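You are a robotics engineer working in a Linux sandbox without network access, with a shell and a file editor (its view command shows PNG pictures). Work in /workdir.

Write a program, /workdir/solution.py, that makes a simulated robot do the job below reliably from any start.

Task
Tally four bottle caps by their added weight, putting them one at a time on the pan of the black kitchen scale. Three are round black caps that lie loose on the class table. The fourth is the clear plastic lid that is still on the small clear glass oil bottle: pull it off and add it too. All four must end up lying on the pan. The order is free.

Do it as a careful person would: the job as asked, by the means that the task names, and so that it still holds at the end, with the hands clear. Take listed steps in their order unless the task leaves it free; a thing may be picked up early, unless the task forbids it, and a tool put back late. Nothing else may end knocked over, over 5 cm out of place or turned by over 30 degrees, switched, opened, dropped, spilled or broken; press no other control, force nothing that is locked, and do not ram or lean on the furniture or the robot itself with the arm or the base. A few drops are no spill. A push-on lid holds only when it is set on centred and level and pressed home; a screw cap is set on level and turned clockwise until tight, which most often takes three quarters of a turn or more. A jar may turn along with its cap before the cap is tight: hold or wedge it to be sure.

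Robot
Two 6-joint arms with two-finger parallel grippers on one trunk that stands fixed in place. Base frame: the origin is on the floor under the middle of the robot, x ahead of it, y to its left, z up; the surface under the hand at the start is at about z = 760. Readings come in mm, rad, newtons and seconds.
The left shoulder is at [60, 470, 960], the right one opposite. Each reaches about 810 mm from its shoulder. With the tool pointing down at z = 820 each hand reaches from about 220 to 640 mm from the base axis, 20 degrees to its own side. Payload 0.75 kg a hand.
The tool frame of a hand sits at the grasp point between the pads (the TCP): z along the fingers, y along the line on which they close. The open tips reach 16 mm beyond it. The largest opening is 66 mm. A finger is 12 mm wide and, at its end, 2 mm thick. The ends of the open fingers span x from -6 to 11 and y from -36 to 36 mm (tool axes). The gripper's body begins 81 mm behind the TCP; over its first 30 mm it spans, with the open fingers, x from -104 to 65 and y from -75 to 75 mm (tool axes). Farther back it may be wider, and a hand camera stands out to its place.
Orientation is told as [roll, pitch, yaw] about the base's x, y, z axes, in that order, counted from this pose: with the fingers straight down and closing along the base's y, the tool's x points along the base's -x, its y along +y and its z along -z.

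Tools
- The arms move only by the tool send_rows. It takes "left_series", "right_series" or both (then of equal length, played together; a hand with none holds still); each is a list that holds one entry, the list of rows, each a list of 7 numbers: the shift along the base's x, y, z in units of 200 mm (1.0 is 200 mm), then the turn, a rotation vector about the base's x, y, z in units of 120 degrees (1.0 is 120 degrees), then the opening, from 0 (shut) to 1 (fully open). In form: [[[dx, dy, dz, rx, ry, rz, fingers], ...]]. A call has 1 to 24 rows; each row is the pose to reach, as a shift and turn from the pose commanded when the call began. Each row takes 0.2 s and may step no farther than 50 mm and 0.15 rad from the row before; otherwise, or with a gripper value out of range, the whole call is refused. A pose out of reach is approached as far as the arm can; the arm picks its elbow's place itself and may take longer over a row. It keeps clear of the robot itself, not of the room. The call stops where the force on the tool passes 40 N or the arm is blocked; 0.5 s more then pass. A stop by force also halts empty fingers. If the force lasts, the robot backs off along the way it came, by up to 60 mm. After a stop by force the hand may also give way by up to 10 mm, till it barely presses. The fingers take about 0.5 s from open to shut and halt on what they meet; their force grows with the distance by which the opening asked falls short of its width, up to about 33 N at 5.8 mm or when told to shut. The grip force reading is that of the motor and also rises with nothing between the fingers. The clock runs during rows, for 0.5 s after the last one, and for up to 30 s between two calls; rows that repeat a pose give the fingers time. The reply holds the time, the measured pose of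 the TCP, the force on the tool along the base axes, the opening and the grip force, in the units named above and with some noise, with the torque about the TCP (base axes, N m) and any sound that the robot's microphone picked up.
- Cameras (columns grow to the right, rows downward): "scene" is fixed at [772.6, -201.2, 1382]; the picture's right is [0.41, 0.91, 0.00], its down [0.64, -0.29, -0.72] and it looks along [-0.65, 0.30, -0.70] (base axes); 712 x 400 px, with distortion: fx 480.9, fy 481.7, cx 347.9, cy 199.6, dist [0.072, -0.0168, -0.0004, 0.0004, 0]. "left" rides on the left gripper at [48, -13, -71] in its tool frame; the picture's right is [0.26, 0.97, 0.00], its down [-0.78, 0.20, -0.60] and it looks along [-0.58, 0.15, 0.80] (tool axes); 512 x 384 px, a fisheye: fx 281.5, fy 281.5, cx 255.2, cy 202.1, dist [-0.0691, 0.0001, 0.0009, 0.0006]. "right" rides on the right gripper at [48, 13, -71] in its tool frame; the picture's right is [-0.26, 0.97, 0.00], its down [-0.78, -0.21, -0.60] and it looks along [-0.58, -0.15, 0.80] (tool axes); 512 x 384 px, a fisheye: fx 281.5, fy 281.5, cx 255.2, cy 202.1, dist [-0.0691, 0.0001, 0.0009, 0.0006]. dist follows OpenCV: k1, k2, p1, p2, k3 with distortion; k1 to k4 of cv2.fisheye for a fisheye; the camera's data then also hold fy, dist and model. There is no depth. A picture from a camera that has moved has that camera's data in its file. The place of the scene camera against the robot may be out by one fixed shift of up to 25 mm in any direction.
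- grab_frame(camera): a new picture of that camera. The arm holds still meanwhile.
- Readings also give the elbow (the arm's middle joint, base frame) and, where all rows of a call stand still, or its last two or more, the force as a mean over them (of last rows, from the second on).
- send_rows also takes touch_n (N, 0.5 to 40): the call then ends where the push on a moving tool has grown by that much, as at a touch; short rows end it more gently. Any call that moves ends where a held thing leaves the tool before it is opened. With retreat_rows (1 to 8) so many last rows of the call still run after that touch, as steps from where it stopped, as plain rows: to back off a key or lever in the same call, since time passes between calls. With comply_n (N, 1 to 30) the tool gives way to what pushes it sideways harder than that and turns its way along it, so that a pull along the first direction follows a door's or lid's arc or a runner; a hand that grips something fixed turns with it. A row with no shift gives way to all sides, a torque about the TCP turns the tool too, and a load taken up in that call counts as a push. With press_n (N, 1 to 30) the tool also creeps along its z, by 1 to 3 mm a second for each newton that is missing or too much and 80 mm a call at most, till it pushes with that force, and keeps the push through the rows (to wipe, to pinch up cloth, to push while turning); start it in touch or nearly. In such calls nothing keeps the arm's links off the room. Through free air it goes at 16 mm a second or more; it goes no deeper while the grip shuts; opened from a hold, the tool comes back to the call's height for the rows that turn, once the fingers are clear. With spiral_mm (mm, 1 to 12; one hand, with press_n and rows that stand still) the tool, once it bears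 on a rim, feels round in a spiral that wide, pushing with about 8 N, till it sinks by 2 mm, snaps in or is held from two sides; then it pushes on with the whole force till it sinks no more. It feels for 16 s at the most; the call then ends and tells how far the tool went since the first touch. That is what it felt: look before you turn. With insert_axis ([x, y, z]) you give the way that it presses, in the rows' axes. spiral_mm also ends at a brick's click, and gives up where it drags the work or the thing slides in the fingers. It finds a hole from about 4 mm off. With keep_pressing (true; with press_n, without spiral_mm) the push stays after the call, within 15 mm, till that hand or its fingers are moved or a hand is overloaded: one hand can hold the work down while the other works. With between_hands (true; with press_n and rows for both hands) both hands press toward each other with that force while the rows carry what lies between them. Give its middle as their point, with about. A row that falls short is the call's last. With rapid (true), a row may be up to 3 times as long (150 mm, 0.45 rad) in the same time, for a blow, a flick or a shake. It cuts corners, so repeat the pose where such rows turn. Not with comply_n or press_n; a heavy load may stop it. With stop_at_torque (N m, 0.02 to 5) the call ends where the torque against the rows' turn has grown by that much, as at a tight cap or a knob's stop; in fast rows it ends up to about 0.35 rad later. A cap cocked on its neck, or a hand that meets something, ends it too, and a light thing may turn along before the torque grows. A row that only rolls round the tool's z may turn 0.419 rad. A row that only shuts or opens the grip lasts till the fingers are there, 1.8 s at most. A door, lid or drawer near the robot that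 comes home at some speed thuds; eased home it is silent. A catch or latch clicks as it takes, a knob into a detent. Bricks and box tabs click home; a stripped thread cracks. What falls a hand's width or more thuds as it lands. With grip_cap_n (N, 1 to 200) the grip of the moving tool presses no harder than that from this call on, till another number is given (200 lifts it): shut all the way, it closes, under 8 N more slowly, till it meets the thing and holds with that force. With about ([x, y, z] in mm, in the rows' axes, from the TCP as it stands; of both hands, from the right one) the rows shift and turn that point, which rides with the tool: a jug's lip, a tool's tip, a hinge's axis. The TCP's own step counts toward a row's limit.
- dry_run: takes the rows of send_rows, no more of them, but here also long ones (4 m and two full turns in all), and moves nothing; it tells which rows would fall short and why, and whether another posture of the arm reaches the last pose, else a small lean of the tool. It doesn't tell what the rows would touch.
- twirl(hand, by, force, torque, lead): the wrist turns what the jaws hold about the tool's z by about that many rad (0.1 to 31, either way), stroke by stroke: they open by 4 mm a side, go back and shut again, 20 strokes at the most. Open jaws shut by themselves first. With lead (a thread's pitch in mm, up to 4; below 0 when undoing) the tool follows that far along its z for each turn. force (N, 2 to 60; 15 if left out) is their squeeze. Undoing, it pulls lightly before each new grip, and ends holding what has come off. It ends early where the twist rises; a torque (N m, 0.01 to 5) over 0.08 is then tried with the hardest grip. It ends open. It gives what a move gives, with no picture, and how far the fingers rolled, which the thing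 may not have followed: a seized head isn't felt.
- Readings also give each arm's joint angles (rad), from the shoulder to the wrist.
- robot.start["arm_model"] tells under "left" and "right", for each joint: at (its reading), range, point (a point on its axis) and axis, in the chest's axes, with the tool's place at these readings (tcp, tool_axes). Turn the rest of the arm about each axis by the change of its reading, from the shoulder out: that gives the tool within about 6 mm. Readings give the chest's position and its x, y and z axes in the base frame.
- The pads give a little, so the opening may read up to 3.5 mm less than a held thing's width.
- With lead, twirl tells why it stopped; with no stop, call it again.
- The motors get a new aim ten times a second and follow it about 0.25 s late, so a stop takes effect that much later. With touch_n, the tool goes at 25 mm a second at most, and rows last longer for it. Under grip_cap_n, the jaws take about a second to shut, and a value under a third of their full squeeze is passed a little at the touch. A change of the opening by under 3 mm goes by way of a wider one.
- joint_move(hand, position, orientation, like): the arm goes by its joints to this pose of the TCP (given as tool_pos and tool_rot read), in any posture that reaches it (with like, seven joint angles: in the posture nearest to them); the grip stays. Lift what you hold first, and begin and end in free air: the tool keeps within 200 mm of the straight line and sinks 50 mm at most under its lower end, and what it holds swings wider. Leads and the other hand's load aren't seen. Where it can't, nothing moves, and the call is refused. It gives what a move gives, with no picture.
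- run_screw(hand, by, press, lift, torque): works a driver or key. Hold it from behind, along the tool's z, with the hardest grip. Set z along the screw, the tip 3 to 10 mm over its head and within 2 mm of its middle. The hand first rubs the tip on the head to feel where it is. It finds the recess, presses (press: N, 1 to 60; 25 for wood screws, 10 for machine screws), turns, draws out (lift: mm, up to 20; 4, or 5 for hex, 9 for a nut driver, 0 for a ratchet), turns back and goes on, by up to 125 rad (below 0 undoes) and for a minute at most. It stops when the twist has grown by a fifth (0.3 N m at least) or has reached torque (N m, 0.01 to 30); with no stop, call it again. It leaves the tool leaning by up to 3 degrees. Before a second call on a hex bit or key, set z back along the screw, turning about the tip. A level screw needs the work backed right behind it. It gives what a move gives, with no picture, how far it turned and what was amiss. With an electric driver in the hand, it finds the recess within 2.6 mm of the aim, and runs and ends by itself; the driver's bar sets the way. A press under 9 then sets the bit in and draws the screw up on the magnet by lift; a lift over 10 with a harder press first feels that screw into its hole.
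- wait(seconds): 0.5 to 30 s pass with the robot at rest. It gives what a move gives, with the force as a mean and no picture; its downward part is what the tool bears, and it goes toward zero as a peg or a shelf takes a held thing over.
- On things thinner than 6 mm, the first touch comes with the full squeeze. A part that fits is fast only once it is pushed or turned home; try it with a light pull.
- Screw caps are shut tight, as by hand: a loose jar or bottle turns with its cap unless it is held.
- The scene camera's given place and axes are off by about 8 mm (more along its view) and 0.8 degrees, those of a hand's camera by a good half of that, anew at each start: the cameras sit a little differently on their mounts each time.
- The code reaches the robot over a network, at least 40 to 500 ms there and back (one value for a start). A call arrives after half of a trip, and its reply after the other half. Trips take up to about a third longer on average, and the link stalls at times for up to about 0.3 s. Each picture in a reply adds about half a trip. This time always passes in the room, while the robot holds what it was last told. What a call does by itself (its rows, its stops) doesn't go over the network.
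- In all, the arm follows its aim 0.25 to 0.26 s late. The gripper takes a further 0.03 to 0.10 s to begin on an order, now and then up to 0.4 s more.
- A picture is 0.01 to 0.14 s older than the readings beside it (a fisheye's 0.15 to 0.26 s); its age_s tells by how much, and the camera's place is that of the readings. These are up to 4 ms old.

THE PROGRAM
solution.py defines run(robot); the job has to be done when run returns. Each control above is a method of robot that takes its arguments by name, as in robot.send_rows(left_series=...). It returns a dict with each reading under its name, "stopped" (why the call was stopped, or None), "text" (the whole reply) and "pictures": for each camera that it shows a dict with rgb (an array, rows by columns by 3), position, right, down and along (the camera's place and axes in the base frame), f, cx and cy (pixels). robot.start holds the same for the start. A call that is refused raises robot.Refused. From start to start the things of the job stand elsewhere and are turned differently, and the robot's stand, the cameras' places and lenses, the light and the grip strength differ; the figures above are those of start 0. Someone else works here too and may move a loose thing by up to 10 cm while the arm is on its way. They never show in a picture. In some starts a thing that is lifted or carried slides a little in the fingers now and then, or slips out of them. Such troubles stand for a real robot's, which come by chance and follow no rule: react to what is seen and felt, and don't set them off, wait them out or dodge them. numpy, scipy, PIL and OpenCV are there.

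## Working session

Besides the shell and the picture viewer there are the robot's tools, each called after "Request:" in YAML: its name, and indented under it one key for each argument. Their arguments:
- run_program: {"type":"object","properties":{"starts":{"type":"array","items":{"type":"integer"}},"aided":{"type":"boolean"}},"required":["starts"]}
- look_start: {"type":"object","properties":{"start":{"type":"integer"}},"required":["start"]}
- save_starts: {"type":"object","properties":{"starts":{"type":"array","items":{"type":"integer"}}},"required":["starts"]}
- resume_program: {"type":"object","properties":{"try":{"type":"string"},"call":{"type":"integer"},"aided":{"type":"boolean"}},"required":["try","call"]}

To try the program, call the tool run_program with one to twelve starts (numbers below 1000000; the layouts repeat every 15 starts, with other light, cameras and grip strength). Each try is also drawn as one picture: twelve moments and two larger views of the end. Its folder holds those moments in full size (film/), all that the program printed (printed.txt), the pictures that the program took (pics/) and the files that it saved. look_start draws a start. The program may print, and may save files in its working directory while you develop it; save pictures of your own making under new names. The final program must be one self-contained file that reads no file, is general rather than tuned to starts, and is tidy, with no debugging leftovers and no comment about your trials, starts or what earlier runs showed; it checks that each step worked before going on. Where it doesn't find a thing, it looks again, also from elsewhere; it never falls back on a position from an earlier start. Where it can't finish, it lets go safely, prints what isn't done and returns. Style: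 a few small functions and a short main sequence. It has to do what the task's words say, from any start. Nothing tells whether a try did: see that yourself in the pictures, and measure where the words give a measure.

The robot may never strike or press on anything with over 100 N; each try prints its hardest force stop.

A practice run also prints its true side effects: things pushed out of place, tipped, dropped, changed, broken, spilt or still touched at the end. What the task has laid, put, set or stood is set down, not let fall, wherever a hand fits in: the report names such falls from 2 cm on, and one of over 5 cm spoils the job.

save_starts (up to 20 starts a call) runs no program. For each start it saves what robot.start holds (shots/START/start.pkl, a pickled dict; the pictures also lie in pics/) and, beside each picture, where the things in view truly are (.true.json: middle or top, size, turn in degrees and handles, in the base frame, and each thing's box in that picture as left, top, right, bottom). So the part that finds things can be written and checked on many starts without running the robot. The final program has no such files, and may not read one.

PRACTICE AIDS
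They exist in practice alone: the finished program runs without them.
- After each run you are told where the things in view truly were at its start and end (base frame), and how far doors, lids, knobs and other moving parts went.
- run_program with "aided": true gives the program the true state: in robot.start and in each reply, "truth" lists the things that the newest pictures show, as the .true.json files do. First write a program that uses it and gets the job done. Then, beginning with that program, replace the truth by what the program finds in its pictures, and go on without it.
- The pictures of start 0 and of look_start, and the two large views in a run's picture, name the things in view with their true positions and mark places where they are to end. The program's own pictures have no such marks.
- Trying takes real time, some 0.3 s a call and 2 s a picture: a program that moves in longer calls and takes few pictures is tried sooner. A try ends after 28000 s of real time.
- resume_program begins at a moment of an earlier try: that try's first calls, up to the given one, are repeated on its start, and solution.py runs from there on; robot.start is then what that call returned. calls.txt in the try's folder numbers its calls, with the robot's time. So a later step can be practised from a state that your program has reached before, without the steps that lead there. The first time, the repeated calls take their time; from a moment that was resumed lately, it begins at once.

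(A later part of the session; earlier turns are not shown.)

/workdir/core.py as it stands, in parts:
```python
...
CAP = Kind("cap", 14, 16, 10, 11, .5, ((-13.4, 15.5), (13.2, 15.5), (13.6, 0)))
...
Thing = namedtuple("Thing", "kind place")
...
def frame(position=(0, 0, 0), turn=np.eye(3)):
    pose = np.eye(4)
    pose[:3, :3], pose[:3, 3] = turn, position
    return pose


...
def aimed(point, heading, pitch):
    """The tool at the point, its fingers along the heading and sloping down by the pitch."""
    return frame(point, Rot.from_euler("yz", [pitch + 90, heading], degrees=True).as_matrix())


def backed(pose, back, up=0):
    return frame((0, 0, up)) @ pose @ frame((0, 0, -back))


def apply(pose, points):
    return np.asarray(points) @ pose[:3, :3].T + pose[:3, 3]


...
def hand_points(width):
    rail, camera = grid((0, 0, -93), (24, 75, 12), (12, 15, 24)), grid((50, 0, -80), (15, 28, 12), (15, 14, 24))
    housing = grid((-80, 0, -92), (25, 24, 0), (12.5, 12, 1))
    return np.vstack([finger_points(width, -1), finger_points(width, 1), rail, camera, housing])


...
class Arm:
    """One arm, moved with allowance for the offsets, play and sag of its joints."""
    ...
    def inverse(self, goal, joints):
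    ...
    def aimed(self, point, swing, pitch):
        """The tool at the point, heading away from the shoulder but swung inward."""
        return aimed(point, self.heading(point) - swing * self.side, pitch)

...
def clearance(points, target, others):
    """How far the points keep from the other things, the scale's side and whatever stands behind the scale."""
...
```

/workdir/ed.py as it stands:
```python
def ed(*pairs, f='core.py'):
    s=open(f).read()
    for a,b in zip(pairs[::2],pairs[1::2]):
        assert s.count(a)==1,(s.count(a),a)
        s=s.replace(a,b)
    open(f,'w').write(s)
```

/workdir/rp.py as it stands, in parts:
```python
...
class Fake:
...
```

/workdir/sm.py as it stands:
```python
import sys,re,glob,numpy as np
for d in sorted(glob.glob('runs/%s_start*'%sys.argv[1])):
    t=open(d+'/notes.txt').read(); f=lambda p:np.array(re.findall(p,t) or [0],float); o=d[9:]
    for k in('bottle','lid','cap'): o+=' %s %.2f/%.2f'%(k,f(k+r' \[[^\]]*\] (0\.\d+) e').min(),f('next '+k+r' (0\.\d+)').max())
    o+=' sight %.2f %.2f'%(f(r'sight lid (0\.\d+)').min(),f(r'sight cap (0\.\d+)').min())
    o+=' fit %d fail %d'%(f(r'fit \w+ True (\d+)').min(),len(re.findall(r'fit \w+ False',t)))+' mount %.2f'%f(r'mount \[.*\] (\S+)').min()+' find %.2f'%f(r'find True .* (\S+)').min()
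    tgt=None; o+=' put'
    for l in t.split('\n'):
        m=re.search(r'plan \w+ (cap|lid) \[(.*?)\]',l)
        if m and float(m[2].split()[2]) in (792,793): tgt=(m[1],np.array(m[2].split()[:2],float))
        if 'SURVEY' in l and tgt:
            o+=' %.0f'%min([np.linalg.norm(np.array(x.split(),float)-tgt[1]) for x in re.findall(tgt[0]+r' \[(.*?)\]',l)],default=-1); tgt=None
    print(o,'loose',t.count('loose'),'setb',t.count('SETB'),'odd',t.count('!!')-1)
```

Request:
run_program:
  starts: [114,104,214]
  aided: true

```text
start 114: the program ran to its end; ended at 196 s after 98 calls; force stops 0; side effects: none; picture: runs/017_start114/film.png
truly, at the start (base frame, mm): bottle cap middle [350.0, 150.0, 770.0], turned -90.0 degrees; kitchen scale pan top [398.0, 30.0, 780.0], turned -90.0 degrees; bottle cap middle [350.0, -90.0, 770.0], turned -90.0 degrees; bottle cap middle [440.0, -90.0, 770.0], turned -90.0 degrees; oil bottle middle [440.0, 155.0, 807.0], turned -90.0 degrees; kitchen scale tare button middle [294.0, -25.0, 781.0], slid to -0.0 (shut 0.0, open 2.0); spatula middle [378.0, -137.0, 765.0], turned -1.0 degrees; plastic lid middle [440.0, 155.0, 851.0], turned -90.0 degrees; kitchen scale middle [380.0, 30.0, 771.0], turned -90.0 degrees; laminated menu middle [382.0, 40.0, 761.0], turned -91.0 degrees; work mat middle [400.0, 35.0, 760.0], turned -90.0 degrees; melter lid middle [600.0, 36.0, 938.0], turned 174.0 degrees; wick tube middle [514.0, -111.0, 767.0], turned 2.0 degrees; screw lid middle [597.0, -95.0, 840.0], turned -95.0 degrees; candle wick middle [395.0, 308.0, 833.0], turned -90.0 degrees; probe cap middle [303.0, 221.0, 765.0], turned -89.0 degrees
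truly, at the end (base frame, mm): bottle cap middle [350.0, 150.0, 770.0], turned -90.0 degrees; bottle cap middle [350.0, -90.0, 770.0], turned -90.0 degrees; bottle cap middle [440.0, -90.0, 770.0], turned -90.0 degrees; oil bottle middle [439.0, 156.0, 807.0], turned -89.0 degrees; plastic lid middle [439.0, 156.0, 852.0], turned -89.0 degrees; power button middle [437.0, 211.0, 787.0], slid to -0.0 (shut 0.0, open 1.0); thermometer middle [377.0, 222.0, 774.0], turned -89.0 degrees; unit button middle [436.0, 234.0, 787.0], slid to -0.0 (shut 0.0, open 1.0); wick holder middle [523.0, 153.0, 762.0], turned -88.0 degrees; work mat middle [401.0, 34.0, 760.0], turned -90.0 degrees; laminated menu middle [382.0, 40.0, 761.0], turned -91.0 degrees; kitchen scale middle [380.0, 30.0, 771.0], turned -90.0 degrees; wick sticker middle [520.0, 229.0, 762.0], turned -95.0 degrees; sticker backing middle [519.0, 230.0, 761.0], turned -95.0 degrees; candle wick middle [519.0, 24.0, 765.0], turned -3.0 degrees; probe cap middle [303.0, 220.0, 764.0], turned -89.0 degrees
truly, parts that move: kitchen scale tare button slides from 0 (shut) to 2 (open) mm: -0 at the start, -0 to -0 on the way, -0 at the end; lighter button slides from 0 (shut) to 1 (open) mm: -0 at the start, -0 to -0 on the way, -0 at the end; power button slides from 0 (shut) to 1 (open) mm: -0 at the start, -0 to -0 on the way, -0 at the end; unit button slides from 0 (shut) to 1 (open) mm: -0 at the start, -0 to -0 on the way, -0 at the end; dial turns from 0 (shut) to 355 (open) degrees: 0 at the start, 0 to 0 on the way, 0 at the end; melter heat switch turns from 0 (shut) to 14 (open) degrees: -0 at the start, -0 to -0 on the way, -0 at the end
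row's line, as far along as the tool got.
Setback: stopped in row 1 (right hand): the force on the tool changed by as much as was asked; the commanded pose now lies on the row's line, as far along as the tool got.
Setback: stopped in row 1 (right hand): the force on the tool changed by as much as was asked; the commanded pose now lies on the row's line, as far along as the tool got.
Setback: stopped in row 1 (right hand): the force on the tool changed by as much as was asked; the commanded pose now lies on the row's line, as far along as the tool got.
Setback: stopped in row 1 (right hand): the force on the tool changed by as much as was asked; the commanded pose now lies on the row's line, as far along as the tool got.
Setback: stopped in row 1 (right hand): the force on the tool changed by as much as was asked; the commanded pose now lies on the row's line, as far along as the tool got.
Setback: stopped in row 1 (right hand): the force on the tool changed by as much as was asked; the commanded pose now lies on the row's line, as far along as the tool got.
Setback: stopped in row 1 (right hand): the force on the tool changed by as much as was asked; the commanded pose now lies on the row's line, as far along as the tool got.
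Setback: stopped in row 1 (right hand): the force on the tool changed by as much as was asked; the commanded pose now lies on the row's line, as far along as the tool got.
Setback: stopped in row 1 (right hand): the force on the tool changed by as much as was asked; the commanded pose now lies on the row's line, as far along as the tool got.
Setback: stopped in row 1 (right hand): the force on the tool changed by as much as was asked; the commanded pose now lies on the row's line, as far along as the tool got.
Setback: stopped in row 1 (right hand): the force on the tool changed by as much as was asked; the commanded pose now lies on the row's line, as far along as the tool got.
Setback: stopped in row 1 (right hand): the force on the tool changed by as much as was asked; the commanded pose now lies on the row's line, as far along as the tool got.
Setback: stopped in row 1 (right hand): the force on the tool changed by as much as was asked; the commanded pose now lies on the row's line, as far along as the tool got.
Setback: stopped in row 1 (right hand): the force on the tool changed by as much as was asked; the commanded pose now lies on the row's line, as far along as the tool got.
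Not done: 3 cap(s) and 1 lid not seen on the pan.

start 104: the program ran to its end; ended at 401 s after 196 calls; force stops 0; side effects: none; picture: runs/017_start104/film.png
truly, at the start (base frame, mm): bottle cap middle [400.0, 150.0, 770.0], turned -90.0 degrees; kitchen scale pan top [448.0, 30.0, 780.0], turned -90.0 degrees; bottle cap middle [400.0, -90.0, 770.0], turned -90.0 degrees; bottle cap middle [490.0, -90.0, 770.0], turned -90.0 degrees; oil bottle middle [490.0, 155.0, 807.0], turned -90.0 degrees; plastic lid middle [490.0, 155.0, 851.0], turned -90.0 degrees; candle wick middle [445.0, 308.0, 833.0], turned -90.0 degrees; wicked jar middle [445.0, 308.0, 800.0], turned -90.0 degrees; kitchen scale tare button middle [344.0, -25.0, 781.0], slid to -0.0 (shut 0.0, open 2.0); probe cap middle [353.0, 220.0, 765.0], turned -89.0 degrees; wooden lid middle [560.0, 310.0, 839.0], turned -90.0 degrees; thermometer middle [427.0, 222.0, 774.0], turned -89.0 degrees; wick sticker middle [445.0, 308.0, 771.0], turned -90.0 degrees; kitchen scale middle [430.0, 30.0, 771.0], turned -90.0 degrees; spatula middle [428.0, -137.0, 765.0], turned -1.0 degrees; candle jar middle [560.0, 310.0, 800.0], turned -90.0 degrees
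truly, at the end (base frame, mm): bottle cap middle [398.0, 143.0, 770.0], turned -92.0 degrees; kitchen scale pan top [442.0, 22.0, 780.0], turned -92.0 degrees; bottle cap middle [391.0, -95.0, 770.0], turned -92.0 degrees; bottle cap middle [481.0, -98.0, 770.0], turned -92.0 degrees; oil bottle middle [485.0, 148.0, 807.0], turned -93.0 degrees; plastic lid middle [485.0, 149.0, 852.0], turned -92.0 degrees; power button middle [487.0, 211.0, 787.0], slid to -0.0 (shut 0.0, open 1.0); thermometer middle [427.0, 222.0, 774.0], turned -89.0 degrees; unit button middle [486.0, 234.0, 787.0], slid to -0.0 (shut 0.0, open 1.0); wick holder middle [573.0, 153.0, 762.0], turned -88.0 degrees; work mat middle [450.0, 34.0, 760.0], turned -90.0 degrees; laminated menu middle [427.0, 33.0, 761.0], turned -93.0 degrees; kitchen scale middle [424.0, 23.0, 771.0], turned -92.0 degrees; wick sticker middle [570.0, 229.0, 762.0], turned -95.0 degrees; sticker backing middle [569.0, 230.0, 761.0], turned -95.0 degrees; candle wick middle [569.0, 24.0, 765.0], turned -3.0 degrees
truly, parts that move: kitchen scale tare button slides from 0 (shut) to 2 (open) mm: -0 at the start, -0 to -0 on the way, -0 at the end; lighter button slides from 0 (shut) to 1 (open) mm: -0 at the start, -0 to -0 on the way, -0 at the end; power button slides from 0 (shut) to 1 (open) mm: -0 at the start, -0 to -0 on the way, -0 at the end; unit button slides from 0 (shut) to 1 (open) mm: -0 at the start, -0 to -0 on the way, -0 at the end; dial turns from 0 (shut) to 355 (open) degrees: 0 at the start, 0 to 0 on the way, 0 at the end; melter heat switch turns from 0 (shut) to 14 (open) degrees: -0 at the start, -0 to -0 on the way, -0 at the end
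row's line, as far along as the tool got.
Setback: stopped in row 1 (right hand): the force on the tool changed by as much as was asked; the commanded pose now lies on the row's line, as far along as the tool got.
Setback: stopped in row 1 (right hand): the force on the tool changed by as much as was asked; the commanded pose now lies on the row's line, as far along as the tool got.
Setback: stopped in row 1 (right hand): the force on the tool changed by as much as was asked; the commanded pose now lies on the row's line, as far along as the tool got.
Setback: stopped in row 1 (right hand): the force on the tool changed by as much as was asked; the commanded pose now lies on the row's line, as far along as the tool got.
Setback: stopped in row 1 (right hand): the force on the tool changed by as much as was asked; the commanded pose now lies on the row's line, as far along as the tool got.
Setback: stopped in row 3 (right hand): the force on the tool changed by as much as was asked; the commanded pose now lies on the row's line, as far along as the tool got.
Setback: stopped in row 1 (right hand): the force on the tool changed by as much as was asked; the commanded pose now lies on the row's line, as far along as the tool got.
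Setback: stopped in row 1 (right hand): the force on the tool changed by as much as was asked; the commanded pose now lies on the row's line, as far along as the tool got.
Setback: stopped in row 1 (right hand): the force on the tool changed by as much as was asked; the commanded pose now lies on the row's line, as far along as the tool got.
Setback: stopped in row 1 (right hand): the force on the tool changed by as much as was asked; the commanded pose now lies on the row's line, as far along as the tool got.
Setback: stopped in row 4 (right hand): the force on the tool changed by as much as was asked; the commanded pose now lies on the row's line, as far along as the tool got.
Setback: stopped in row 1 (right hand): the force on the tool changed by as much as was asked; the commanded pose now lies on the row's line, as far along as the tool got.
Setback: stopped in row 1 (right hand): the force on the tool changed by as much as was asked; the commanded pose now lies on the row's line, as far along as the tool got.
Setback: stopped in row 1 (right hand): the force on the tool changed by as much as was asked; the commanded pose now lies on the row's line, as far along as the tool got.
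Not done: 3 cap(s) and 1 lid not seen on the pan.

start 214: the program ran to its end; ended at 283 s after 122 calls; force stops 0; side effects: none; picture: runs/017_start214/film.png
truly, at the start (base frame, mm): bottle cap middle [400.0, 150.0, 770.0], turned -90.0 degrees; kitchen scale pan top [448.0, 30.0, 780.0], turned -90.0 degrees; bottle cap middle [400.0, -90.0, 770.0], turned -90.0 degrees; bottle cap middle [490.0, -90.0, 770.0], turned -90.0 degrees; oil bottle middle [490.0, 155.0, 807.0], turned -90.0 degrees; plastic lid middle [490.0, 155.0, 851.0], turned -90.0 degrees; candle wick middle [445.0, 308.0, 833.0], turned -90.0 degrees; probe cap middle [353.0, 220.0, 765.0], turned -89.0 degrees; wicked jar middle [445.0, 308.0, 800.0], turned -90.0 degrees; kitchen scale tare button middle [344.0, -25.0, 781.0], slid to -0.0 (shut 0.0, open 2.0); thermometer middle [427.0, 222.0, 774.0], turned -89.0 degrees; wooden lid middle [560.0, 310.0, 839.0], turned -90.0 degrees; kitchen scale middle [430.0, 30.0, 771.0], turned -90.0 degrees; laminated menu middle [432.0, 40.0, 761.0], turned -91.0 degrees; arc lighter middle [429.0, 374.0, 767.0], turned -87.0 degrees; candle jar middle [560.0, 310.0, 800.0], turned -90.0 degrees
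truly, at the end (base frame, mm): bottle cap middle [395.0, 136.0, 770.0], turned -94.0 degrees; kitchen scale pan top [434.0, 14.0, 780.0], turned -94.0 degrees; bottle cap middle [377.0, -102.0, 770.0], turned -94.0 degrees; bottle cap middle [467.0, -109.0, 770.0], turned -94.0 degrees; oil bottle middle [485.0, 135.0, 807.0], turned -94.0 degrees; plastic lid middle [485.0, 135.0, 851.0], turned -94.0 degrees; power button middle [487.0, 211.0, 787.0], slid to -0.0 (shut 0.0, open 1.0); work mat middle [450.0, 34.0, 760.0], turned -90.0 degrees; thermometer middle [427.0, 222.0, 774.0], turned -89.0 degrees; wick holder middle [573.0, 153.0, 762.0], turned -88.0 degrees; laminated menu middle [419.0, 25.0, 761.0], turned -95.0 degrees; unit button middle [486.0, 234.0, 787.0], slid to -0.0 (shut 0.0, open 1.0); kitchen scale middle [416.0, 15.0, 771.0], turned -94.0 degrees; candle wick middle [569.0, 24.0, 765.0], turned -3.0 degrees; wick sticker middle [570.0, 229.0, 762.0], turned -95.0 degrees; sticker backing middle [569.0, 230.0, 761.0], turned -95.0 degrees
truly, parts that move: kitchen scale tare button slides from 0 (shut) to 2 (open) mm: -0 at the start, -0 to -0 on the way, -0 at the end; lighter button slides from 0 (shut) to 1 (open) mm: -0 at the start, -0 to -0 on the way, -0 at the end; power button slides from 0 (shut) to 1 (open) mm: -0 at the start, -0 to -0 on the way, -0 at the end; unit button slides from 0 (shut) to 1 (open) mm: -0 at the start, -0 to -0 on the way, -0 at the end; dial turns from 0 (shut) to 355 (open) degrees: 0 at the start, 0 to 0 on the way, 0 at the end; melter heat switch turns from 0 (shut) to 14 (open) degrees: -0 at the start, -0 to -0 on the way, -0 at the end
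row's line, as far along as the tool got.
Setback: stopped in row 1 (right hand): the force on the tool changed by as much as was asked; the commanded pose now lies on the row's line, as far along as the tool got.
Setback: stopped in row 1 (right hand): the force on the tool changed by as much as was asked; the commanded pose now lies on the row's line, as far along as the tool got.
Setback: stopped in row 1 (right hand): the force on the tool changed by as much as was asked; the commanded pose now lies on the row's line, as far along as the tool got.
Setback: stopped in row 1 (right hand): the force on the tool changed by as much as was asked; the commanded pose now lies on the row's line, as far along as the tool got.
Setback: stopped in row 4 (right hand): the force on the tool changed by as much as was asked; the commanded pose now lies on the row's line, as far along as the tool got.
Setback: stopped in row 1 (right hand): the force on the tool changed by as much as was asked; the commanded pose now lies on the row's line, as far along as the tool got.
Setback: stopped in row 1 (right hand): the force on the tool changed by as much as was asked; the commanded pose now lies on the row's line, as far along as the tool got.
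Setback: stopped in row 1 (right hand): the force on the tool changed by as much as was asked; the commanded pose now lies on the row's line, as far along as the tool got.
Setback: stopped in row 1 (right hand): the force on the tool changed by as much as was asked; the commanded pose now lies on the row's line, as far along as the tool got.
Setback: stopped in row 1 (right hand): the force on the tool changed by as much as was asked; the commanded pose now lies on the row's line, as far along as the tool got.
Setback: stopped in row 1 (right hand): the force on the tool changed by as much as was asked; the commanded pose now lies on the row's line, as far along as the tool got.
Setback: stopped in row 1 (right hand): the force on the tool changed by as much as was asked; the commanded pose now lies on the row's line, as far along as the tool got.
Setback: stopped in row 1 (right hand): the force on the tool changed by as much as was asked; the commanded pose now lies on the row's line, as far along as the tool got.
Setback: stopped in row 1 (right hand): the force on the tool changed by as much as was asked; the commanded pose now lies on the row's line, as far along as the tool got.
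Not done: 3 cap(s) and 1 lid not seen on the pan.
```

```bash
cd /workdir && grep -h find runs/017*/notes.txt; for s in 214 114; do grep -E "TOUCH|took|SETB|pulled|heard" runs/017_start$s/notes.txt | sed 's/(right hand).*//; s/TOUCH//' | cut -c1-110 | head -24; echo; done; python - <<'E'
import pickle
st,L=pickle.load(open('runs/017_start214/log.pkl','rb')); last=None
for i,(c,r,s,k) in enumerate(L):
    p=[t['centre'] for t in r.get('truth',[]) if t['name']=='kitchen scale']
    if p and p!=last: print(i,s['time'],p); last=p
E
```

```text
[3 14.1] find True [0.94, 0.97, 0.94, 0.98] 452.0 30.0 0.0 0.98
[9 36.2] find True [0.44, 0.52, 0.57, 0.65] 436.0 14.0 0.0 0.65
[3 15.6] find True [0.81, 0.97, 0.94, 0.53] 396.0 54.0 6.0 0.97
[9 40.6] find True [0.83, 0.51, 0.77, 0.57] 404.0 22.0 0.0 0.83
[15 76.1] find True [0.52] 54.32 6.31 6.0 0.52
[3 16.6] find True [0.9, 0.99, 0.93, 0.92] 444.0 30.0 6.0 0.99
[9 42.3] find True [0.44, 0.53, 0.51, 0.78] 452.0 30.0 -6.0 0.78
[30 209.0] find True [0.56] -1.97 -16.13 -6.0 0.56
[20 121.4]  right 4 [484.3, 152.3, 819.5] [-3.5, -3.4, 0.4] 0.73 None
[20 123.2]  right 4 [483.9, 151.6, 818.2] [1.7, 3.0, -0.5] 0.73 stopped in row 3 
[20 123.2] SETBACK stopped in row 3 
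[20 130.7]  right 12 [480.8, 148.2, 812.1] [-13.5, -10.9, 7.0] 0.76 stopped in row 1 
[20 130.7] SETBACK stopped in row 1 
[20 134.2]  right 12 [476.6, 143.1, 799.3] [-10.9, -10.0, 3.4] 0.8 stopped in row 1 
[20 134.2] SETBACK stopped in row 1 
[20 137.6]  right 12 [474.8, 140.4, 797.9] [-12.7, -12.5, 8.5] 0.82 stopped in row 1 
[20 137.6] SETBACK stopped in row 1 
[20 141.3]  right 11 [471.2, 135.3, 792.8] [-10.4, -9.1, 6.3] 0.86 stopped in row 1 
[20 141.3] SETBACK stopped in row 1 
[20 144.8]  right 11 [470.2, 132.7, 796.7] [-12.4, -12.8, 7.2] 0.89 stopped in row 1 
[20 144.8] SETBACK stopped in row 1 
[20 146.8]  right 11 [466.4, 127.4, 793.4] [-8.6, -8.4, 6.7] 0.93 stopped in row 1 
[20 146.8] SETBACK stopped in row 1 
[33 244.8]  right 4 [482.8, 144.3, 810.4] [-10.3, -11.4, 1.2] 0.71 stopped in row 4 
[33 244.8] SETBACK stopped in row 4 
[33 252.3]  right 11 [480.7, 142.5, 805.4] [-13.0, -14.6, 3.3] 0.72 stopped in row 1 
[33 252.3] SETBACK stopped in row 1 
[33 255.7]  right 12 [479.4, 140.4, 801.4] [-10.9, -10.1, 3.5] 0.73 stopped in row 1 
[33 255.7] SETBACK stopped in row 1 
[33 259.1]  right 12 [477.0, 137.7, 794.1] [-11.3, -12.1, 2.5] 0.75 stopped in row 1 
[33 259.1] SETBACK stopped in row 1 
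[33 262.4]  right 11 [475.9, 136.1, 794.2] [-14.7, -15.8, 5.8] 0.77 stopped in row 1 

[20 116.4] took bottle 46.9 [-0.1  1.2  2.2]
[23 127.3] took lid 45.2 [ 0.6 -1.3  0.2]
[23 130.3]   !! left None ['heard: pop'] 45.2 [-4.3, 1.1, -2.2]
[23 132.0]  right 4 [435.4, 154.4, 811.0] [3.8, 5.1, -0.4] 0.79 stopped in row 3 
[23 132.0] SETBACK stopped in row 3 
[23 150.6]  right 12 [433.9, 150.4, 803.9] [-11.8, -14.7, 4.0] 0.81 stopped in row 1 
[23 150.6] SETBACK stopped in row 1 
[23 153.8]  right 12 [433.1, 148.1, 801.6] [-13.7, -17.4, 3.6] 0.82 stopped in row 1 
[23 153.8] SETBACK stopped in row 1 
[23 157.0]  right 12 [430.5, 145.9, 797.0] [-11.2, -13.6, 3.4] 0.84 stopped in row 1 
[23 157.0] SETBACK stopped in row 1 
[23 160.2]  right 12 [429.6, 144.3, 794.9] [-11.1, -13.4, 3.3] 0.85 stopped in row 1 
[23 160.2] SETBACK stopped in row 1 
[23 163.4]  right 12 [430.2, 143.9, 795.7] [-14.4, -18.4, 4.3] 0.85 stopped in row 1 
[23 163.4] SETBACK stopped in row 1 
[23 166.8]  right 12 [429.5, 143.7, 796.0] [-14.7, -15.4, 4.2] 0.85 stopped in row 1 
[23 166.8] SETBACK stopped in row 1 
[23 170.1]  right 12 [428.9, 142.8, 793.2] [-11.2, -15.8, 4.1] 0.86 stopped in row 1 
[23 170.1] SETBACK stopped in row 1 
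[23 173.3]  right 12 [430.3, 144.3, 797.1] [-15.4, -17.9, 4.7] 0.85 stopped in row 1 
[23 173.3] SETBACK stopped in row 1 
[23 176.6]  right 11 [430.8, 145.0, 799.0] [-16.0, -19.2, 5.7] 0.85 stopped in row 1 
[23 176.6] SETBACK stopped in row 1 
[23 179.9]  right 12 [430.4, 144.2, 798.0] [-14.8, -17.6, 4.2] 0.85 stopped in row 1 

0 8.4 [[430.0, 30.0, 771.0]]
21 161.3 [[423.0, 21.0, 771.0]]
```

```bash
cd /workdir && cat > d8.py <<'E'
from rp import *
others=[Thing(CAP,np.array(c)) for c in((-48,120),(-48,-120),(42,-120))]; hand=hand_points(66)
opts=[(20,35),(0,35),(20,30),(10,30),(0,30),(-10,30),(10,25),(-10,25)]; print(opts)
for d in '012_start4 013_start104 013_start108 014_start209 015_start214 016_start109 016_start119 016_start123 016_start114 016_start113'.split():
    st,L=pickle.load(open(f'runs/{d}/log.pkl','rb')); R=Fake(); R.start=st; a=Arm(R,'right'); a.__dict__.update([k for c,r,s,k in L[:16] if c=='right'][-1]); o=d[-3:]
    for s,p in opts:
        t=np.array((42,125,806.)); pose=a.aimed(t,s,p)@frame((-2,0,-6)); way=[backed(pose,b) for b in range(0,81,20)]
        Q=np.array([a.inverse(inv(a.base)@w,a.home)-a.offsets for w in way]); dist=norm(backed(inv(a.base)@pose,200)[:3,3]-a.pivots[1])
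        o+=' | %.0f e%.2f w%.2f c%.0f'%(dist,Q[0,2],abs(Q[:,4]).min(),clearance(np.vstack([apply(w,hand) for w in way]),t,others))
    print(o.replace('0.','.'))
E
python d8.py
```

```text
[(20, 35), (0, 35), (20, 30), (10, 30), (0, 30), (-10, 30), (10, 25), (-10, 25)]
rt4 | 604 e.32 w.45 c17 | 592 e.63 w.09 c17 | 597 e.54 w.42 c8 | 586 e.70 w.20 c8 | 583 e.75 w.00 c8 | 586 e.70 w.20 c8 | 580 e.78 w.20 c0 | 580 e.78 w.20 c0
104 | 605 e.29 w.50 c17 | 592 e.62 w.14 c17 | 597 e.53 w.47 c8 | 587 e.69 w.25 c8 | 583 e.74 w.01 c8 | 587 e.69 w.25 c8 | 580 e.78 w.24 c0 | 580 e.78 w.24 c0
108 | 604 e.32 w.47 c17 | 591 e.63 w.12 c17 | 597 e.54 w.45 c8 | 586 e.70 w.23 c8 | 583 e.74 w.01 c8 | 586 e.70 w.23 c8 | 580 e.78 w.22 c0 | 580 e.78 w.22 c0
209 | 606 e.19 w.50 c17 | 593 e.60 w.15 c17 | 598 e.51 w.47 c8 | 588 e.68 w.25 c8 | 584 e.73 w.02 c8 | 588 e.68 w.25 c8 | 581 e.77 w.20 c0 | 581 e.77 w.25 c0
214 | 606 e.22 w.46 c17 | 593 e.61 w.10 c17 | 598 e.52 w.43 c8 | 587 e.68 w.21 c8 | 584 e.73 w.01 c8 | 587 e.68 w.21 c8 | 581 e.77 w.20 c0 | 581 e.77 w.20 c0
109 | 603 e.38 w.45 c17 | 590 e.65 w.09 c17 | 595 e.56 w.42 c8 | 585 e.72 w.20 c8 | 582 e.76 w.00 c8 | 585 e.72 w.20 c8 | 578 e.80 w.20 c0 | 578 e.80 w.20 c0
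119 | 607 e.20 w.51 c17 | 594 e.59 w.16 c17 | 599 e.49 w.47 c8 | 589 e.67 w.25 c8 | 585 e.72 w.02 c8 | 589 e.67 w.25 c8 | 582 e.75 w.20 c0 | 582 e.75 w.25 c0
123 | 605 e.26 w.48 c17 | 593 e.61 w.12 c17 | 598 e.52 w.45 c8 | 587 e.69 w.23 c8 | 584 e.73 w.00 c8 | 587 e.69 w.23 c8 | 581 e.77 w.23 c0 | 581 e.77 w.23 c0
114 | 579 e.79 w.43 c17 | 566 e.92 w.03 c17 | 571 e.87 w.42 c8 | 561 e.97 w.21 c8 | 557 e1.00 w.02 c8 | 561 e.97 w.21 c8 | 554 e1.02 w.23 c0 | 554 e1.02 w.23 c0
113 | 569 e.90 w.44 c17 | 556 e1.01 w.02 c17 | 561 e.97 w.43 c8 | 551 e1.05 w.22 c8 | 547 e1.08 w.01 c8 | 551 e1.05 w.22 c8 | 544 e1.11 w.23 c0 | 544 e1.11 w.27 c0
```

```bash
cd /workdir && python - <<'E'
from ed import ed
ed('''# The arm: its moving joints, their play (rad), their sag (rad per mm of reach), and edges of an open finger.
OPEN, DROOP, STRETCHED_ELBOW = 66, 10, .9
JOINTS = [0, 1, 3, 4, 5, 6]
PLAY = np.array([2.6, 18.3, 6.6, 2.0, 3.3, 3.5]) / 1e3
SAG = np.array([0, .066, 0, 0, 0, 0]) / 1e3
FINGER_EDGES = np.array([[(-1.7, 33.4, 13.2), (-16.3, 37.5, -25.5), (-1, 0, 0)],
''','''OPEN = 66
WRIST_REACH = 590
STRETCHED_ELBOW = .9  # rad
DROOP = 10  # of the tool below its command
JOINTS = [0, 1, 3, 4, 5, 6]  # those that move
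PLAY = np.array([2.6, 18.3, 6.6, 2.0, 3.3, 3.5]) / 1e3  # rad
SAG = np.array([0, .066, 0, 0, 0, 0]) / 1e3  # rad per mm of reach
FINGER_EDGES = np.array([[(-1.7, 33.4, 13.2), (-16.3, 37.5, -25.5), (-1, 0, 0)],  # from, to, lighter side
''','self.pivots[1]) > 595','self.pivots[1]) > WRIST_REACH','targets, 20, (35, 30, 25, 45)','targets, 22, (35, 30, 25, 45)')
E
cat > reach.py <<'E'


_pull = pull_lid
def pull_lid(*a):
    global WRIST_REACH
    WRIST_REACH = 584
    try: return _pull(*a)
    finally: WRIST_REACH = 599
E
cat core.py dev.py reach.py > solution.py && python -c "import solution"
```

```text
(no output)
```

Request:
run_program:
  starts: [114,104]
  aided: true

```text
start 114: the program ran to its end; ended at 359 s after 167 calls; force stops 0; side effects: none; picture: runs/018_start114/film.png
truly, at the start (base frame, mm): bottle cap middle [350.0, 150.0, 770.0], turned -90.0 degrees; kitchen scale pan top [398.0, 30.0, 780.0], turned -90.0 degrees; bottle cap middle [350.0, -90.0, 770.0], turned -90.0 degrees; bottle cap middle [440.0, -90.0, 770.0], turned -90.0 degrees; oil bottle middle [440.0, 155.0, 807.0], turned -90.0 degrees; kitchen scale tare button middle [294.0, -25.0, 781.0], slid to -0.0 (shut 0.0, open 2.0); spatula middle [378.0, -137.0, 765.0], turned -1.0 degrees; plastic lid middle [440.0, 155.0, 851.0], turned -90.0 degrees; kitchen scale middle [380.0, 30.0, 771.0], turned -90.0 degrees; laminated menu middle [382.0, 40.0, 761.0], turned -91.0 degrees; work mat middle [400.0, 35.0, 760.0], turned -90.0 degrees; melter lid middle [600.0, 36.0, 938.0], turned 174.0 degrees; wick tube middle [514.0, -111.0, 767.0], turned 2.0 degrees; screw lid middle [597.0, -95.0, 840.0], turned -95.0 degrees; candle wick middle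 [395.0, 308.0, 833.0], turned -90.0 degrees; probe cap middle [303.0, 221.0, 765.0], turned -89.0 degrees
truly, at the end (base frame, mm): bottle cap middle [354.0, 72.0, 788.0], turned -96.0 degrees; kitchen scale pan top [398.0, 30.0, 780.0], turned -90.0 degrees; bottle cap middle [359.0, -9.0, 788.0], turned -86.0 degrees; bottle cap middle [441.0, 75.0, 788.0], turned -80.0 degrees; oil bottle middle [438.0, 156.0, 807.0], turned -89.0 degrees; candle wick middle [395.0, 308.0, 833.0], turned -90.0 degrees; probe cap middle [303.0, 221.0, 764.0], turned -89.0 degrees; probe cap middle [305.0, -358.0, 765.0], turned -92.0 degrees; wicked jar middle [395.0, 308.0, 800.0], turned -90.0 degrees; lighter button middle [395.0, 375.0, 775.0], slid to -0.0 (shut 0.0, open 1.0); candle snuffer middle [305.0, 450.0, 776.0], turned -90.0 degrees; spatula middle [378.0, -137.0, 765.0], turned -1.0 degrees; thermometer middle [377.0, 222.0, 774.0], turned -89.0 degrees; arc lighter middle [379.0, 374.0, 767.0], turned -87.0 degrees; wooden lid middle [518.0, -283.0, 839.0], turned -90.0 degrees; thermometer middle [379.0, -360.0, 774.0], turned -92.0 degrees
truly, parts that move: kitchen scale tare button slides from 0 (shut) to 2 (open) mm: -0 at the start, -0 to -0 on the way, -0 at the end; lighter button slides from 0 (shut) to 1 (open) mm: -0 at the start, -0 to -0 on the way, -0 at the end; power button slides from 0 (shut) to 1 (open) mm: -0 at the start, -0 to -0 on the way, -0 at the end; unit button slides from 0 (shut) to 1 (open) mm: -0 at the start, -0 to -0 on the way, -0 at the end; dial turns from 0 (shut) to 355 (open) degrees: 0 at the start, 0 to 0 on the way, 0 at the end; melter heat switch turns from 0 (shut) to 14 (open) degrees: -0 at the start, -0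 to -0 on the way, -0 at the end
Done: the three caps and the lid lie on the pan.

start 104: the program ran to its end; ended at 338 s after 167 calls; force stops 0; side effects: none; picture: runs/018_start104/film.png
truly, at the start (base frame, mm): bottle cap middle [400.0, 150.0, 770.0], turned -90.0 degrees; kitchen scale pan top [448.0, 30.0, 780.0], turned -90.0 degrees; bottle cap middle [400.0, -90.0, 770.0], turned -90.0 degrees; bottle cap middle [490.0, -90.0, 770.0], turned -90.0 degrees; oil bottle middle [490.0, 155.0, 807.0], turned -90.0 degrees; plastic lid middle [490.0, 155.0, 851.0], turned -90.0 degrees; candle wick middle [445.0, 308.0, 833.0], turned -90.0 degrees; wicked jar middle [445.0, 308.0, 800.0], turned -90.0 degrees; kitchen scale tare button middle [344.0, -25.0, 781.0], slid to -0.0 (shut 0.0, open 2.0); probe cap middle [353.0, 220.0, 765.0], turned -89.0 degrees; wooden lid middle [560.0, 310.0, 839.0], turned -90.0 degrees; thermometer middle [427.0, 222.0, 774.0], turned -89.0 degrees; wick sticker middle [445.0, 308.0, 771.0], turned -90.0 degrees; kitchen scale middle [430.0, 30.0, 771.0], turned -90.0 degrees; spatula middle [428.0, -137.0, 765.0], turned -1.0 degrees; candle jar middle [560.0, 310.0, 800.0], turned -90.0 degrees
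truly, at the end (base frame, mm): bottle cap middle [407.0, -12.0, 788.0], turned -100.0 degrees; kitchen scale pan top [448.0, 30.0, 780.0], turned -90.0 degrees; bottle cap middle [490.0, -12.0, 788.0], turned -91.0 degrees; bottle cap middle [449.0, -12.0, 788.0], turned -112.0 degrees; oil bottle middle [490.0, 155.0, 807.0], turned -90.0 degrees; probe cap middle [353.0, 220.0, 764.0], turned -89.0 degrees; candle wick middle [445.0, 308.0, 833.0], turned -90.0 degrees; probe cap middle [355.0, -358.0, 765.0], turned -92.0 degrees; wicked jar middle [445.0, 308.0, 800.0], turned -90.0 degrees; lighter button middle [445.0, 375.0, 775.0], slid to -0.0 (shut 0.0, open 1.0); arc lighter middle [429.0, 374.0, 767.0], turned -87.0 degrees; thermometer middle [427.0, 222.0, 774.0], turned -89.0 degrees; spatula middle [428.0, -137.0, 765.0], turned -1.0 degrees; plastic lid middle [414.0, 64.0, 785.0], turned -43.0 degrees; kitchen scale tare button middle [344.0, -25.0, 781.0], slid to -0.0 (shut 0.0, open 2.0); wooden lid middle [560.0, 310.0, 839.0], turned -90.0 degrees
truly, parts that move: kitchen scale tare button slides from 0 (shut) to 2 (open) mm: -0 at the start, -0 to -0 on the way, -0 at the end; lighter button slides from 0 (shut) to 1 (open) mm: -0 at the start, -0 to -0 on the way, -0 at the end; power button slides from 0 (shut) to 1 (open) mm: -0 at the start, -0 to -0 on the way, -0 at the end; unit button slides from 0 (shut) to 1 (open) mm: -0 at the start, -0 to -0 on the way, -0 at the end; dial turns from 0 (shut) to 355 (open) degrees: 0 at the start, 0 to 0 on the way, 0 at the end; melter heat switch turns from 0 (shut) to 14 (open) degrees: -0 at the start, -0 to -0 on the way, -0 at the end
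Done: the three caps and the lid lie on the pan.
```

```bash
cd /workdir && python sm.py 018; grep -hE "plan right bottle|took bottle|took lid|pulled|find|False" runs/018*/notes.txt | sed 's/  */ /g' | cut -c1-130; echo; grep -B3 -A6 "find True \[0.52\]" runs/017_start114/notes.txt | sed 's/  */ /g' | cut -c1-300
```

```text
start104 bottle 0.55/0.29 lid 0.77/0.39 cap 0.59/0.38 sight 0.65 0.75 fit 63 fail 0 mount 0.70 find 0.68 put 4 1 1 1 loose 0 setb 0 odd 0
start114 bottle 0.58/0.29 lid 0.71/0.41 cap 0.59/0.41 sight 0.74 0.80 fit 59 fail 2 mount 0.60 find 0.82 put 5 3 3 5 loose 0 setb 0 odd 0
[3 14.1] find True [0.94, 0.94, 0.94, 0.98] 452.0 22.0 0.0 0.98
[9 35.8] find True [0.44, 0.52, 0.54, 0.68] 436.0 14.0 0.0 0.68
[17 78.4] plan right bottle [ 42. 126. 814.] 12 25 room 8.18
[20 105.3] took bottle 48.1 [ 0.1 -1.3 -6.4]
[23 115.7] took lid 45.6 [-0. -2. 0.7]
[23 130.6] pulled 30 27.74 45.6
[3 15.4] find True [0.79, 0.97, 0.94, 0.52] 396.0 54.0 6.0 0.97
[9 40.3] find True [0.82, 0.51, 0.76, 0.58] 404.0 22.0 0.0 0.82
[15 74.8] fit right False 44 [ 0. 0. 0. -0. 0.1 0.1 0.1 -0.1 0. -0.8 0.1 0. 0.3]
[15 74.8] fit right False 16 [-0. 0. 0. -0. -0. 0. -0. -0. 0. 0.8 -3.5 -0. 0. ]
[15 74.8] find False [0.51] 55.33 -1.77 0.0 0.51
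[17 87.5] plan right bottle [ 42. 124. 806.] 22 35 room 16.84
[20 112.8] took bottle 47.5 [0. 0.6 2. ]
[23 124.3] took lid 45.2 [ 0.8 -0.5 0.5]
[23 141.1] pulled 30 29.35 45.2

[14 68.5] fit left True 80 [ 0. -0. 0.1 -0.1 -0.1 0. 0. 0.1 -0. -0.1 0.2 0.3 0.1]
[15 76.1] fit right False 44 [ 0. 0. 0. -0.1 0.1 0.1 0.1 -0.1 0. -0.8 0.2 0. 0.3]
[15 76.1] fit right True 58 [ 0. -0. 0. -0.1 0.2 -0.1 0.1 -0.1 -0. 53.9 7.3 -0. 5.9]
[15 76.1] find True [0.52] 54.32 6.31 6.0 0.52
[16 80.7] fit right True 59 [ 0. 0. -0. 0.1 -0. -0.1 -0. -0. -0. 0.4 -0.5 -0. 0. ]
[17 84.3] fit right True 89 [ 0.1 0.1 -0.2 0.2 0.3 -0.3 -0.1 -0. -0. 2.9 -2.4 0.3 -0.3]
[17 89.1] SURVEY 10 bottle [ 42. 126.] 0.70 e[0. 1.] (next bottle 0.27 [ 28. 182.]) | (next lid 0.43 [-62. -64.]) | cap [-48. 120.] 0.86 e[0. 0.] cap [ 42. -120.] 0.76 e[0. 0.] cap [ -48. -120.] 0.72 e[0. 0.] (next cap 0.43 [-116. -168.]) |
[17 89.1] plan right bottle [ 42. 126. 806.] 20 35 room 16.84
[17 89.1] plan left lid [ 42. 126. 851.] 61.87 50 room 39.46
[18 105.4] sight lid 0.77 [ 0.5 -2.5] e [ 0.5 -1.5]
```

```bash
cd /workdir && awk '$1>88 && $1<132' runs/018_start104/pushes.txt | sed 's/  */ /g'; grep -h "took bottle" runs/01[2-6]*/notes.txt | sed 's/.*bottle//; s/  */ /g' | tr '\n' ';'
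```

```text
88.7 left pull_lid step 30 n 21 miss [-0.6 -0.6 3.9]
94.0 right take step 20 n 20 miss [ 0.4 -0.1 -0.2]
96.3 right take step 20 n 4 miss [0.5 1. 1.7]
98.3 right take step 20 n 2 miss [-0.6 0.6 2.2]
100.9 right take step 8 n 5 miss [0.7 0.7 3.9]
102.6 right take step 8 n 1 miss [ 0.6 -1. -5.2]
104.0 right take step 8 n 1 miss [ 0.2 -1. -5.5]
106.8 left take step 20 n 1 miss [ 0.9 -0.2 1.4]
109.2 left take step 20 n 4 miss [ 0.5 0.4 -0.5]
111.1 left take step 20 n 2 miss [ 1.3 -0.6 -1. ]
113.9 left take step 8 n 5 miss [-0.2 -1.8 0.7]
118.6 left pull_lid step 4 n 8 miss [ 0.3 -0.4 -2.3]
120.3 right let_go step 6 n 2 miss [-1. -0.6 -5.1]
124.4 right let_go step 10 n 8 miss [ 1.8 -0.7 0.6]
126.3 right let_go step 30 n 3 miss [-1.3 -1.3 0.3]
130.6 right park step 30 n 15 miss [-0.7 1. 4.6]
 46.9 [0.1 0.2 1.4]; 46.8 [-0. 1.3 1.3]; 46.5 [ 0.4 -0.2 -1. ]; 46.4 [0.8 0.4 1.4]; 47.7 [0.1 0.9 2. ]; 47.0 [0.2 0.3 1.5]; 46.8 [-0.1 0.3 1.9]; 46.9 [-0.2 -0.1 0.6]; 46.6 [-0.4 0.3 3.1]; 48.2 [-0.4 0.2 1.1]; 46.7 [0.6 0.9 2.7]; 46.6 [2.1 0.7 1. ]; 46.9 [0.9 0.8 2. ]; 48.2 [0.1 1. 2.6]; 46.6 [ 0. -0.1 3. ]; 46.8 [ 0.4 -0.2 0.2]; 47.7 [0.3 0.7 1.9]; 48.0 [0.7 0.8 2.7]; 47.4 [-0.5 1.3 1.6]; 47.9 [0.4 0.8 0.3]; 48.1 [0.1 0.6 2.6]; 46.8 [ 1.1 -0. 1.8]; 45.0 [0.1 1.7 1.1]; 46.5 [ 1.6 -0.4 -0.8]; 47.1 [1.5 0.5 1.2]; 48.1 [0.3 0.5 3. ]; 46.5 [-0.4 -0.3 0.9]; 47.0 [1. 0.8 1.1]; 46.9 [0.4 0.4 1.7]; 46.7 [-1. 0.5 0. ]; 46.6 [0.6 1.3 3. ]; 46.6 [2. 0.3 2.9]; 48.2 [0.9 1. 1.8]; 48.0 [-0.1 0.2 1.1];
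```

```bash
cd /workdir && cat > d9.py <<'E'
import glob,re,sys,numpy as np
np.set_printoptions(precision=1,suppress=True,linewidth=200)
first={}; seqs=[]
for d in sorted(sum((glob.glob('runs/%s*'%p) for p in sys.argv[1:]),[])):
    R=[re.match(r'(\S+) (\w+) (\w+) step (\d+) n (\d+) miss \[(.*)\]',l).groups() for l in open(d+'/pushes.txt')]
    prev=None
    for t,h,f,step,n,m in R:
        m=np.array(m.split(),float); lim={'take':3,'pick_up':5}.get(f,8 if step in('20','6') else 20)
        if prev and prev[0]==(h,f,step) and np.linalg.norm(prev[1][-1])>lim-.06 and len(prev[1])<3 and int(n)<=2: prev[1].append(m)
        else: prev=((h,f,step),[m]); seqs.append((d[-3:],)+prev); first.setdefault((f,step),[]).append(m)
for k,v in first.items(): v=np.array(v); print(k,len(v),np.percentile(np.linalg.norm(v,axis=1),[50,90,99,100]),'z',np.percentile(v[:,2],[0,5,50,95,100]))
for st in '20','8':
    print(st,' '.join('>'.join('%.0f'%m[2] for m in s[2]) for s in seqs if len(s[2])>1 and s[1][1:]==('take',st)))
E
python d9.py 012 013 014 015 016 018
```

```text
('park', '30') 1232 [2.  3.6 5.  7.5] z [-6.3 -3.8 -0.1  2.2  6.7]
('get_bearings', '30') 220 [2.3 4.2 6.  6.4] z [-6.4 -4.2 -0.8  2.6  5.7]
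('look_round', '30') 1188 [2.  3.8 6.2 9.6] z [-6.1 -2.7  0.5  3.7  9.2]
('pull_lid', '30') 47 [2.8 4.6 6.  6.3] z [-1.3 -0.4  2.2  5.   6.3]
('take', '20') 609 [1.7 3.4 5.1 6.1] z [-4.3 -2.4  0.3  2.9  6. ]
('take', '8') 197 [1.4 2.7 4.7 6. ] z [-1.8 -1.   0.6  2.6  5.7]
('weigh', '4') 34 [3.  5.1 6.1 6.5] z [-6.  -5.2 -2.8 -0.5  0.5]
('let_go', '6') 199 [1.7 3.  6.8 8.5] z [-5.1 -1.4  0.9  3.   8.1]
('let_go', '10') 208 [ 3.1  6.9 13.2 16. ] z [-15.3  -8.1  -2.9   0.7   2.5]
('let_go', '30') 208 [2.1 4.1 5.5 9.1] z [-9.1 -4.2 -0.9  2.1  5.1]
('let_go', '20') 175 [2.7 5.1 7.7 8.9] z [-4.8 -2.9  1.5  5.5  8.5]
('pick_up', '10') 123 [ 1.6  3.5  6.5 12.3] z [-11.1  -4.2  -0.7   1.7   3.4]
('next_thing', '5') 2 [4.9 5.4 5.5 5.5] z [-5.3 -5.2 -4.8 -4.3 -4.2]
('pull_lid', '4') 2 [1.6 2.2 2.3 2.4] z [-2.3 -2.2 -1.5 -0.8 -0.7]
20 3>-2 -3>2 -0>0 2>-2 -1>0 3>-1 -4>2 -3>4>-2 3>-2 -2>4>-2 -3>2 -2>1 4>0 1>-3>-1 2>-2 -3>-0 -1>-0 2>0 -2>1 -3>0 -4>1 -3>2 -2>2 -3>1 3>-0 2>-2>-3 3>-1 0>1 3>-0 2>-2 3>1 4>-1 4>2 4>3>1 4>1 5>7>-1 5>1 6>1 4>-2 -3>2 -2>2>1 -2>1 -3>-2 4>-1 4>-3 -4>-1 4>2 3>-2 -1>2 2>-1 1>-2 -3>1 -0>-0 -4>1 4>-1 -2>-1 4>1 3>-2 -3>2 3>2 2>-0 4>-0 3>2 3>-2 4>0 -2>0 3>1 3>-1 3>1 4>-1 3>0 4>-1 -4>2 -3>0 3>3>2 -3>1 2>-2 3>0 -3>2 0>1 -3>2 -1>-0 0>-1 -2>1 -3>2 -1>-3>1 4>0 2>3>1 -4>-0 1>1 -3>1 3>-1 -2>2 2>0
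8 5>2 4>0 6>6>6 4>1 2>-3>2 3>-0 1>-2 -0>1 2>-1 3>1 1>1 4>-5>-6 3>2
```

```bash
cd /workdir && python - <<'E'
import glob,re,numpy as np
for d in sorted(glob.glob('runs/01[234568]*')):
    L=[re.sub(' +',' ',l.strip()) for l in open(d+'/pushes.txt')]
    for i,l in enumerate(L):
        z=float(l.strip('] ').split()[-1])
        if ('let_go step 10' in l and z<-7.5) or ('pick_up' in l and z<-8): print(d[-3:],' || '.join(x.replace('step ','s').replace('miss ','') for x in L[i-2:i+1]))
E
```

```text
t11 120.7 left let_go s20 n 1 [ 0.8 -1.7 2.9] || 125.0 left let_go s6 n 15 [-1.6 1.2 -0.1] || 129.5 left let_go s10 n 8 [ 0.5 -0.5 -10.2]
rt4 123.1 left weigh s4 n 8 [-2.2 0.3 -4.4] || 125.0 right let_go s6 n 1 [-0.1 1.3 1.8] || 130.2 right let_go s10 n 9 [ 0.2 -4. -12.7]
rt4 353.3 right let_go s20 n 1 [-0.3 -0.2 -1.8] || 356.0 right let_go s6 n 4 [0.1 0.8 2.2] || 360.9 right let_go s10 n 8 [-0.9 -1.6 -9.4]
rt9 95.0 left weigh s4 n 8 [-2. 0.5 -2.6] || 96.4 right let_go s6 n 1 [-0.7 1.1 1.6] || 100.4 right let_go s10 n 8 [ 1.7 -2.1 -7.8]
108 108.8 left weigh s4 n 8 [-0.2 0.5 -0.7] || 110.3 right let_go s6 n 1 [0.1 1.2 2.8] || 114.8 right let_go s10 n 9 [-0.9 -2.1 -8.2]
200 96.0 left weigh s4 n 8 [ 0.5 -0.1 -1.8] || 97.4 right let_go s6 n 1 [1. 1.1 3.1] || 101.3 right let_go s10 n 8 [-1.2 -1.8 -8.9]
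202 734.4 left take s8 n 1 [ 1.8 -1.9 5.6] || 736.0 left take s8 n 1 [ 1.8 -2. 5.5] || 740.3 left pick_up s10 n 5 [ -3.2 4.2 -11.1]
209 98.3 left weigh s4 n 8 [ 0.2 -0.5 -2.1] || 99.7 right let_go s6 n 1 [0.2 1.1 2.2] || 104.7 right let_go s10 n 9 [ 0.6 -1.4 -8.7]
214 313.6 left weigh s4 n 8 [-0.8 0.2 -0.3] || 315.3 right let_go s6 n 1 [-1. 0.9 0.3] || 320.3 right let_go s10 n 8 [-1.5 -0.8 -8.6]
214 531.2 right let_go s20 n 1 [-0.5 0.1 -1.1] || 533.5 right let_go s6 n 4 [1.7 0.3 2.5] || 538.1 right let_go s10 n 8 [-1.4 -1.9 -8. ]
218 139.9 right let_go s6 n 2 [3.4 1.7 8.2] || 141.5 right let_go s6 n 2 [3.5 1.7 8.2] || 145.7 right let_go s10 n 8 [ -4.4 -2. -15.3]
109 107.3 left weigh s4 n 8 [-0.7 -0.4 -3.3] || 108.8 right let_go s6 n 1 [-0.3 1.4 1.9] || 113.5 right let_go s10 n 9 [ 0.1 -2.7 -11.5]
112 179.8 left let_go s20 n 6 [ 1.6 -1.2 5.3] || 182.0 left let_go s6 n 4 [ 1.3 -0.6 4.6] || 186.1 left let_go s10 n 8 [-3.1 2.1 -7.7]
114 311.7 right let_go s6 n 5 [0.8 1.7 6.9] || 316.5 left park s30 n 1 [ 0.1 -1.1 -0.8] || 319.5 right let_go s10 n 8 [ -1.8 -2.3 -13.6]
114 322.2 right let_go s20 n 9 [3. 1.5 3.9] || 324.4 right let_go s6 n 4 [0.7 0.5 2. ] || 329.4 right let_go s10 n 8 [-0.5 -0.2 -8.3]
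```

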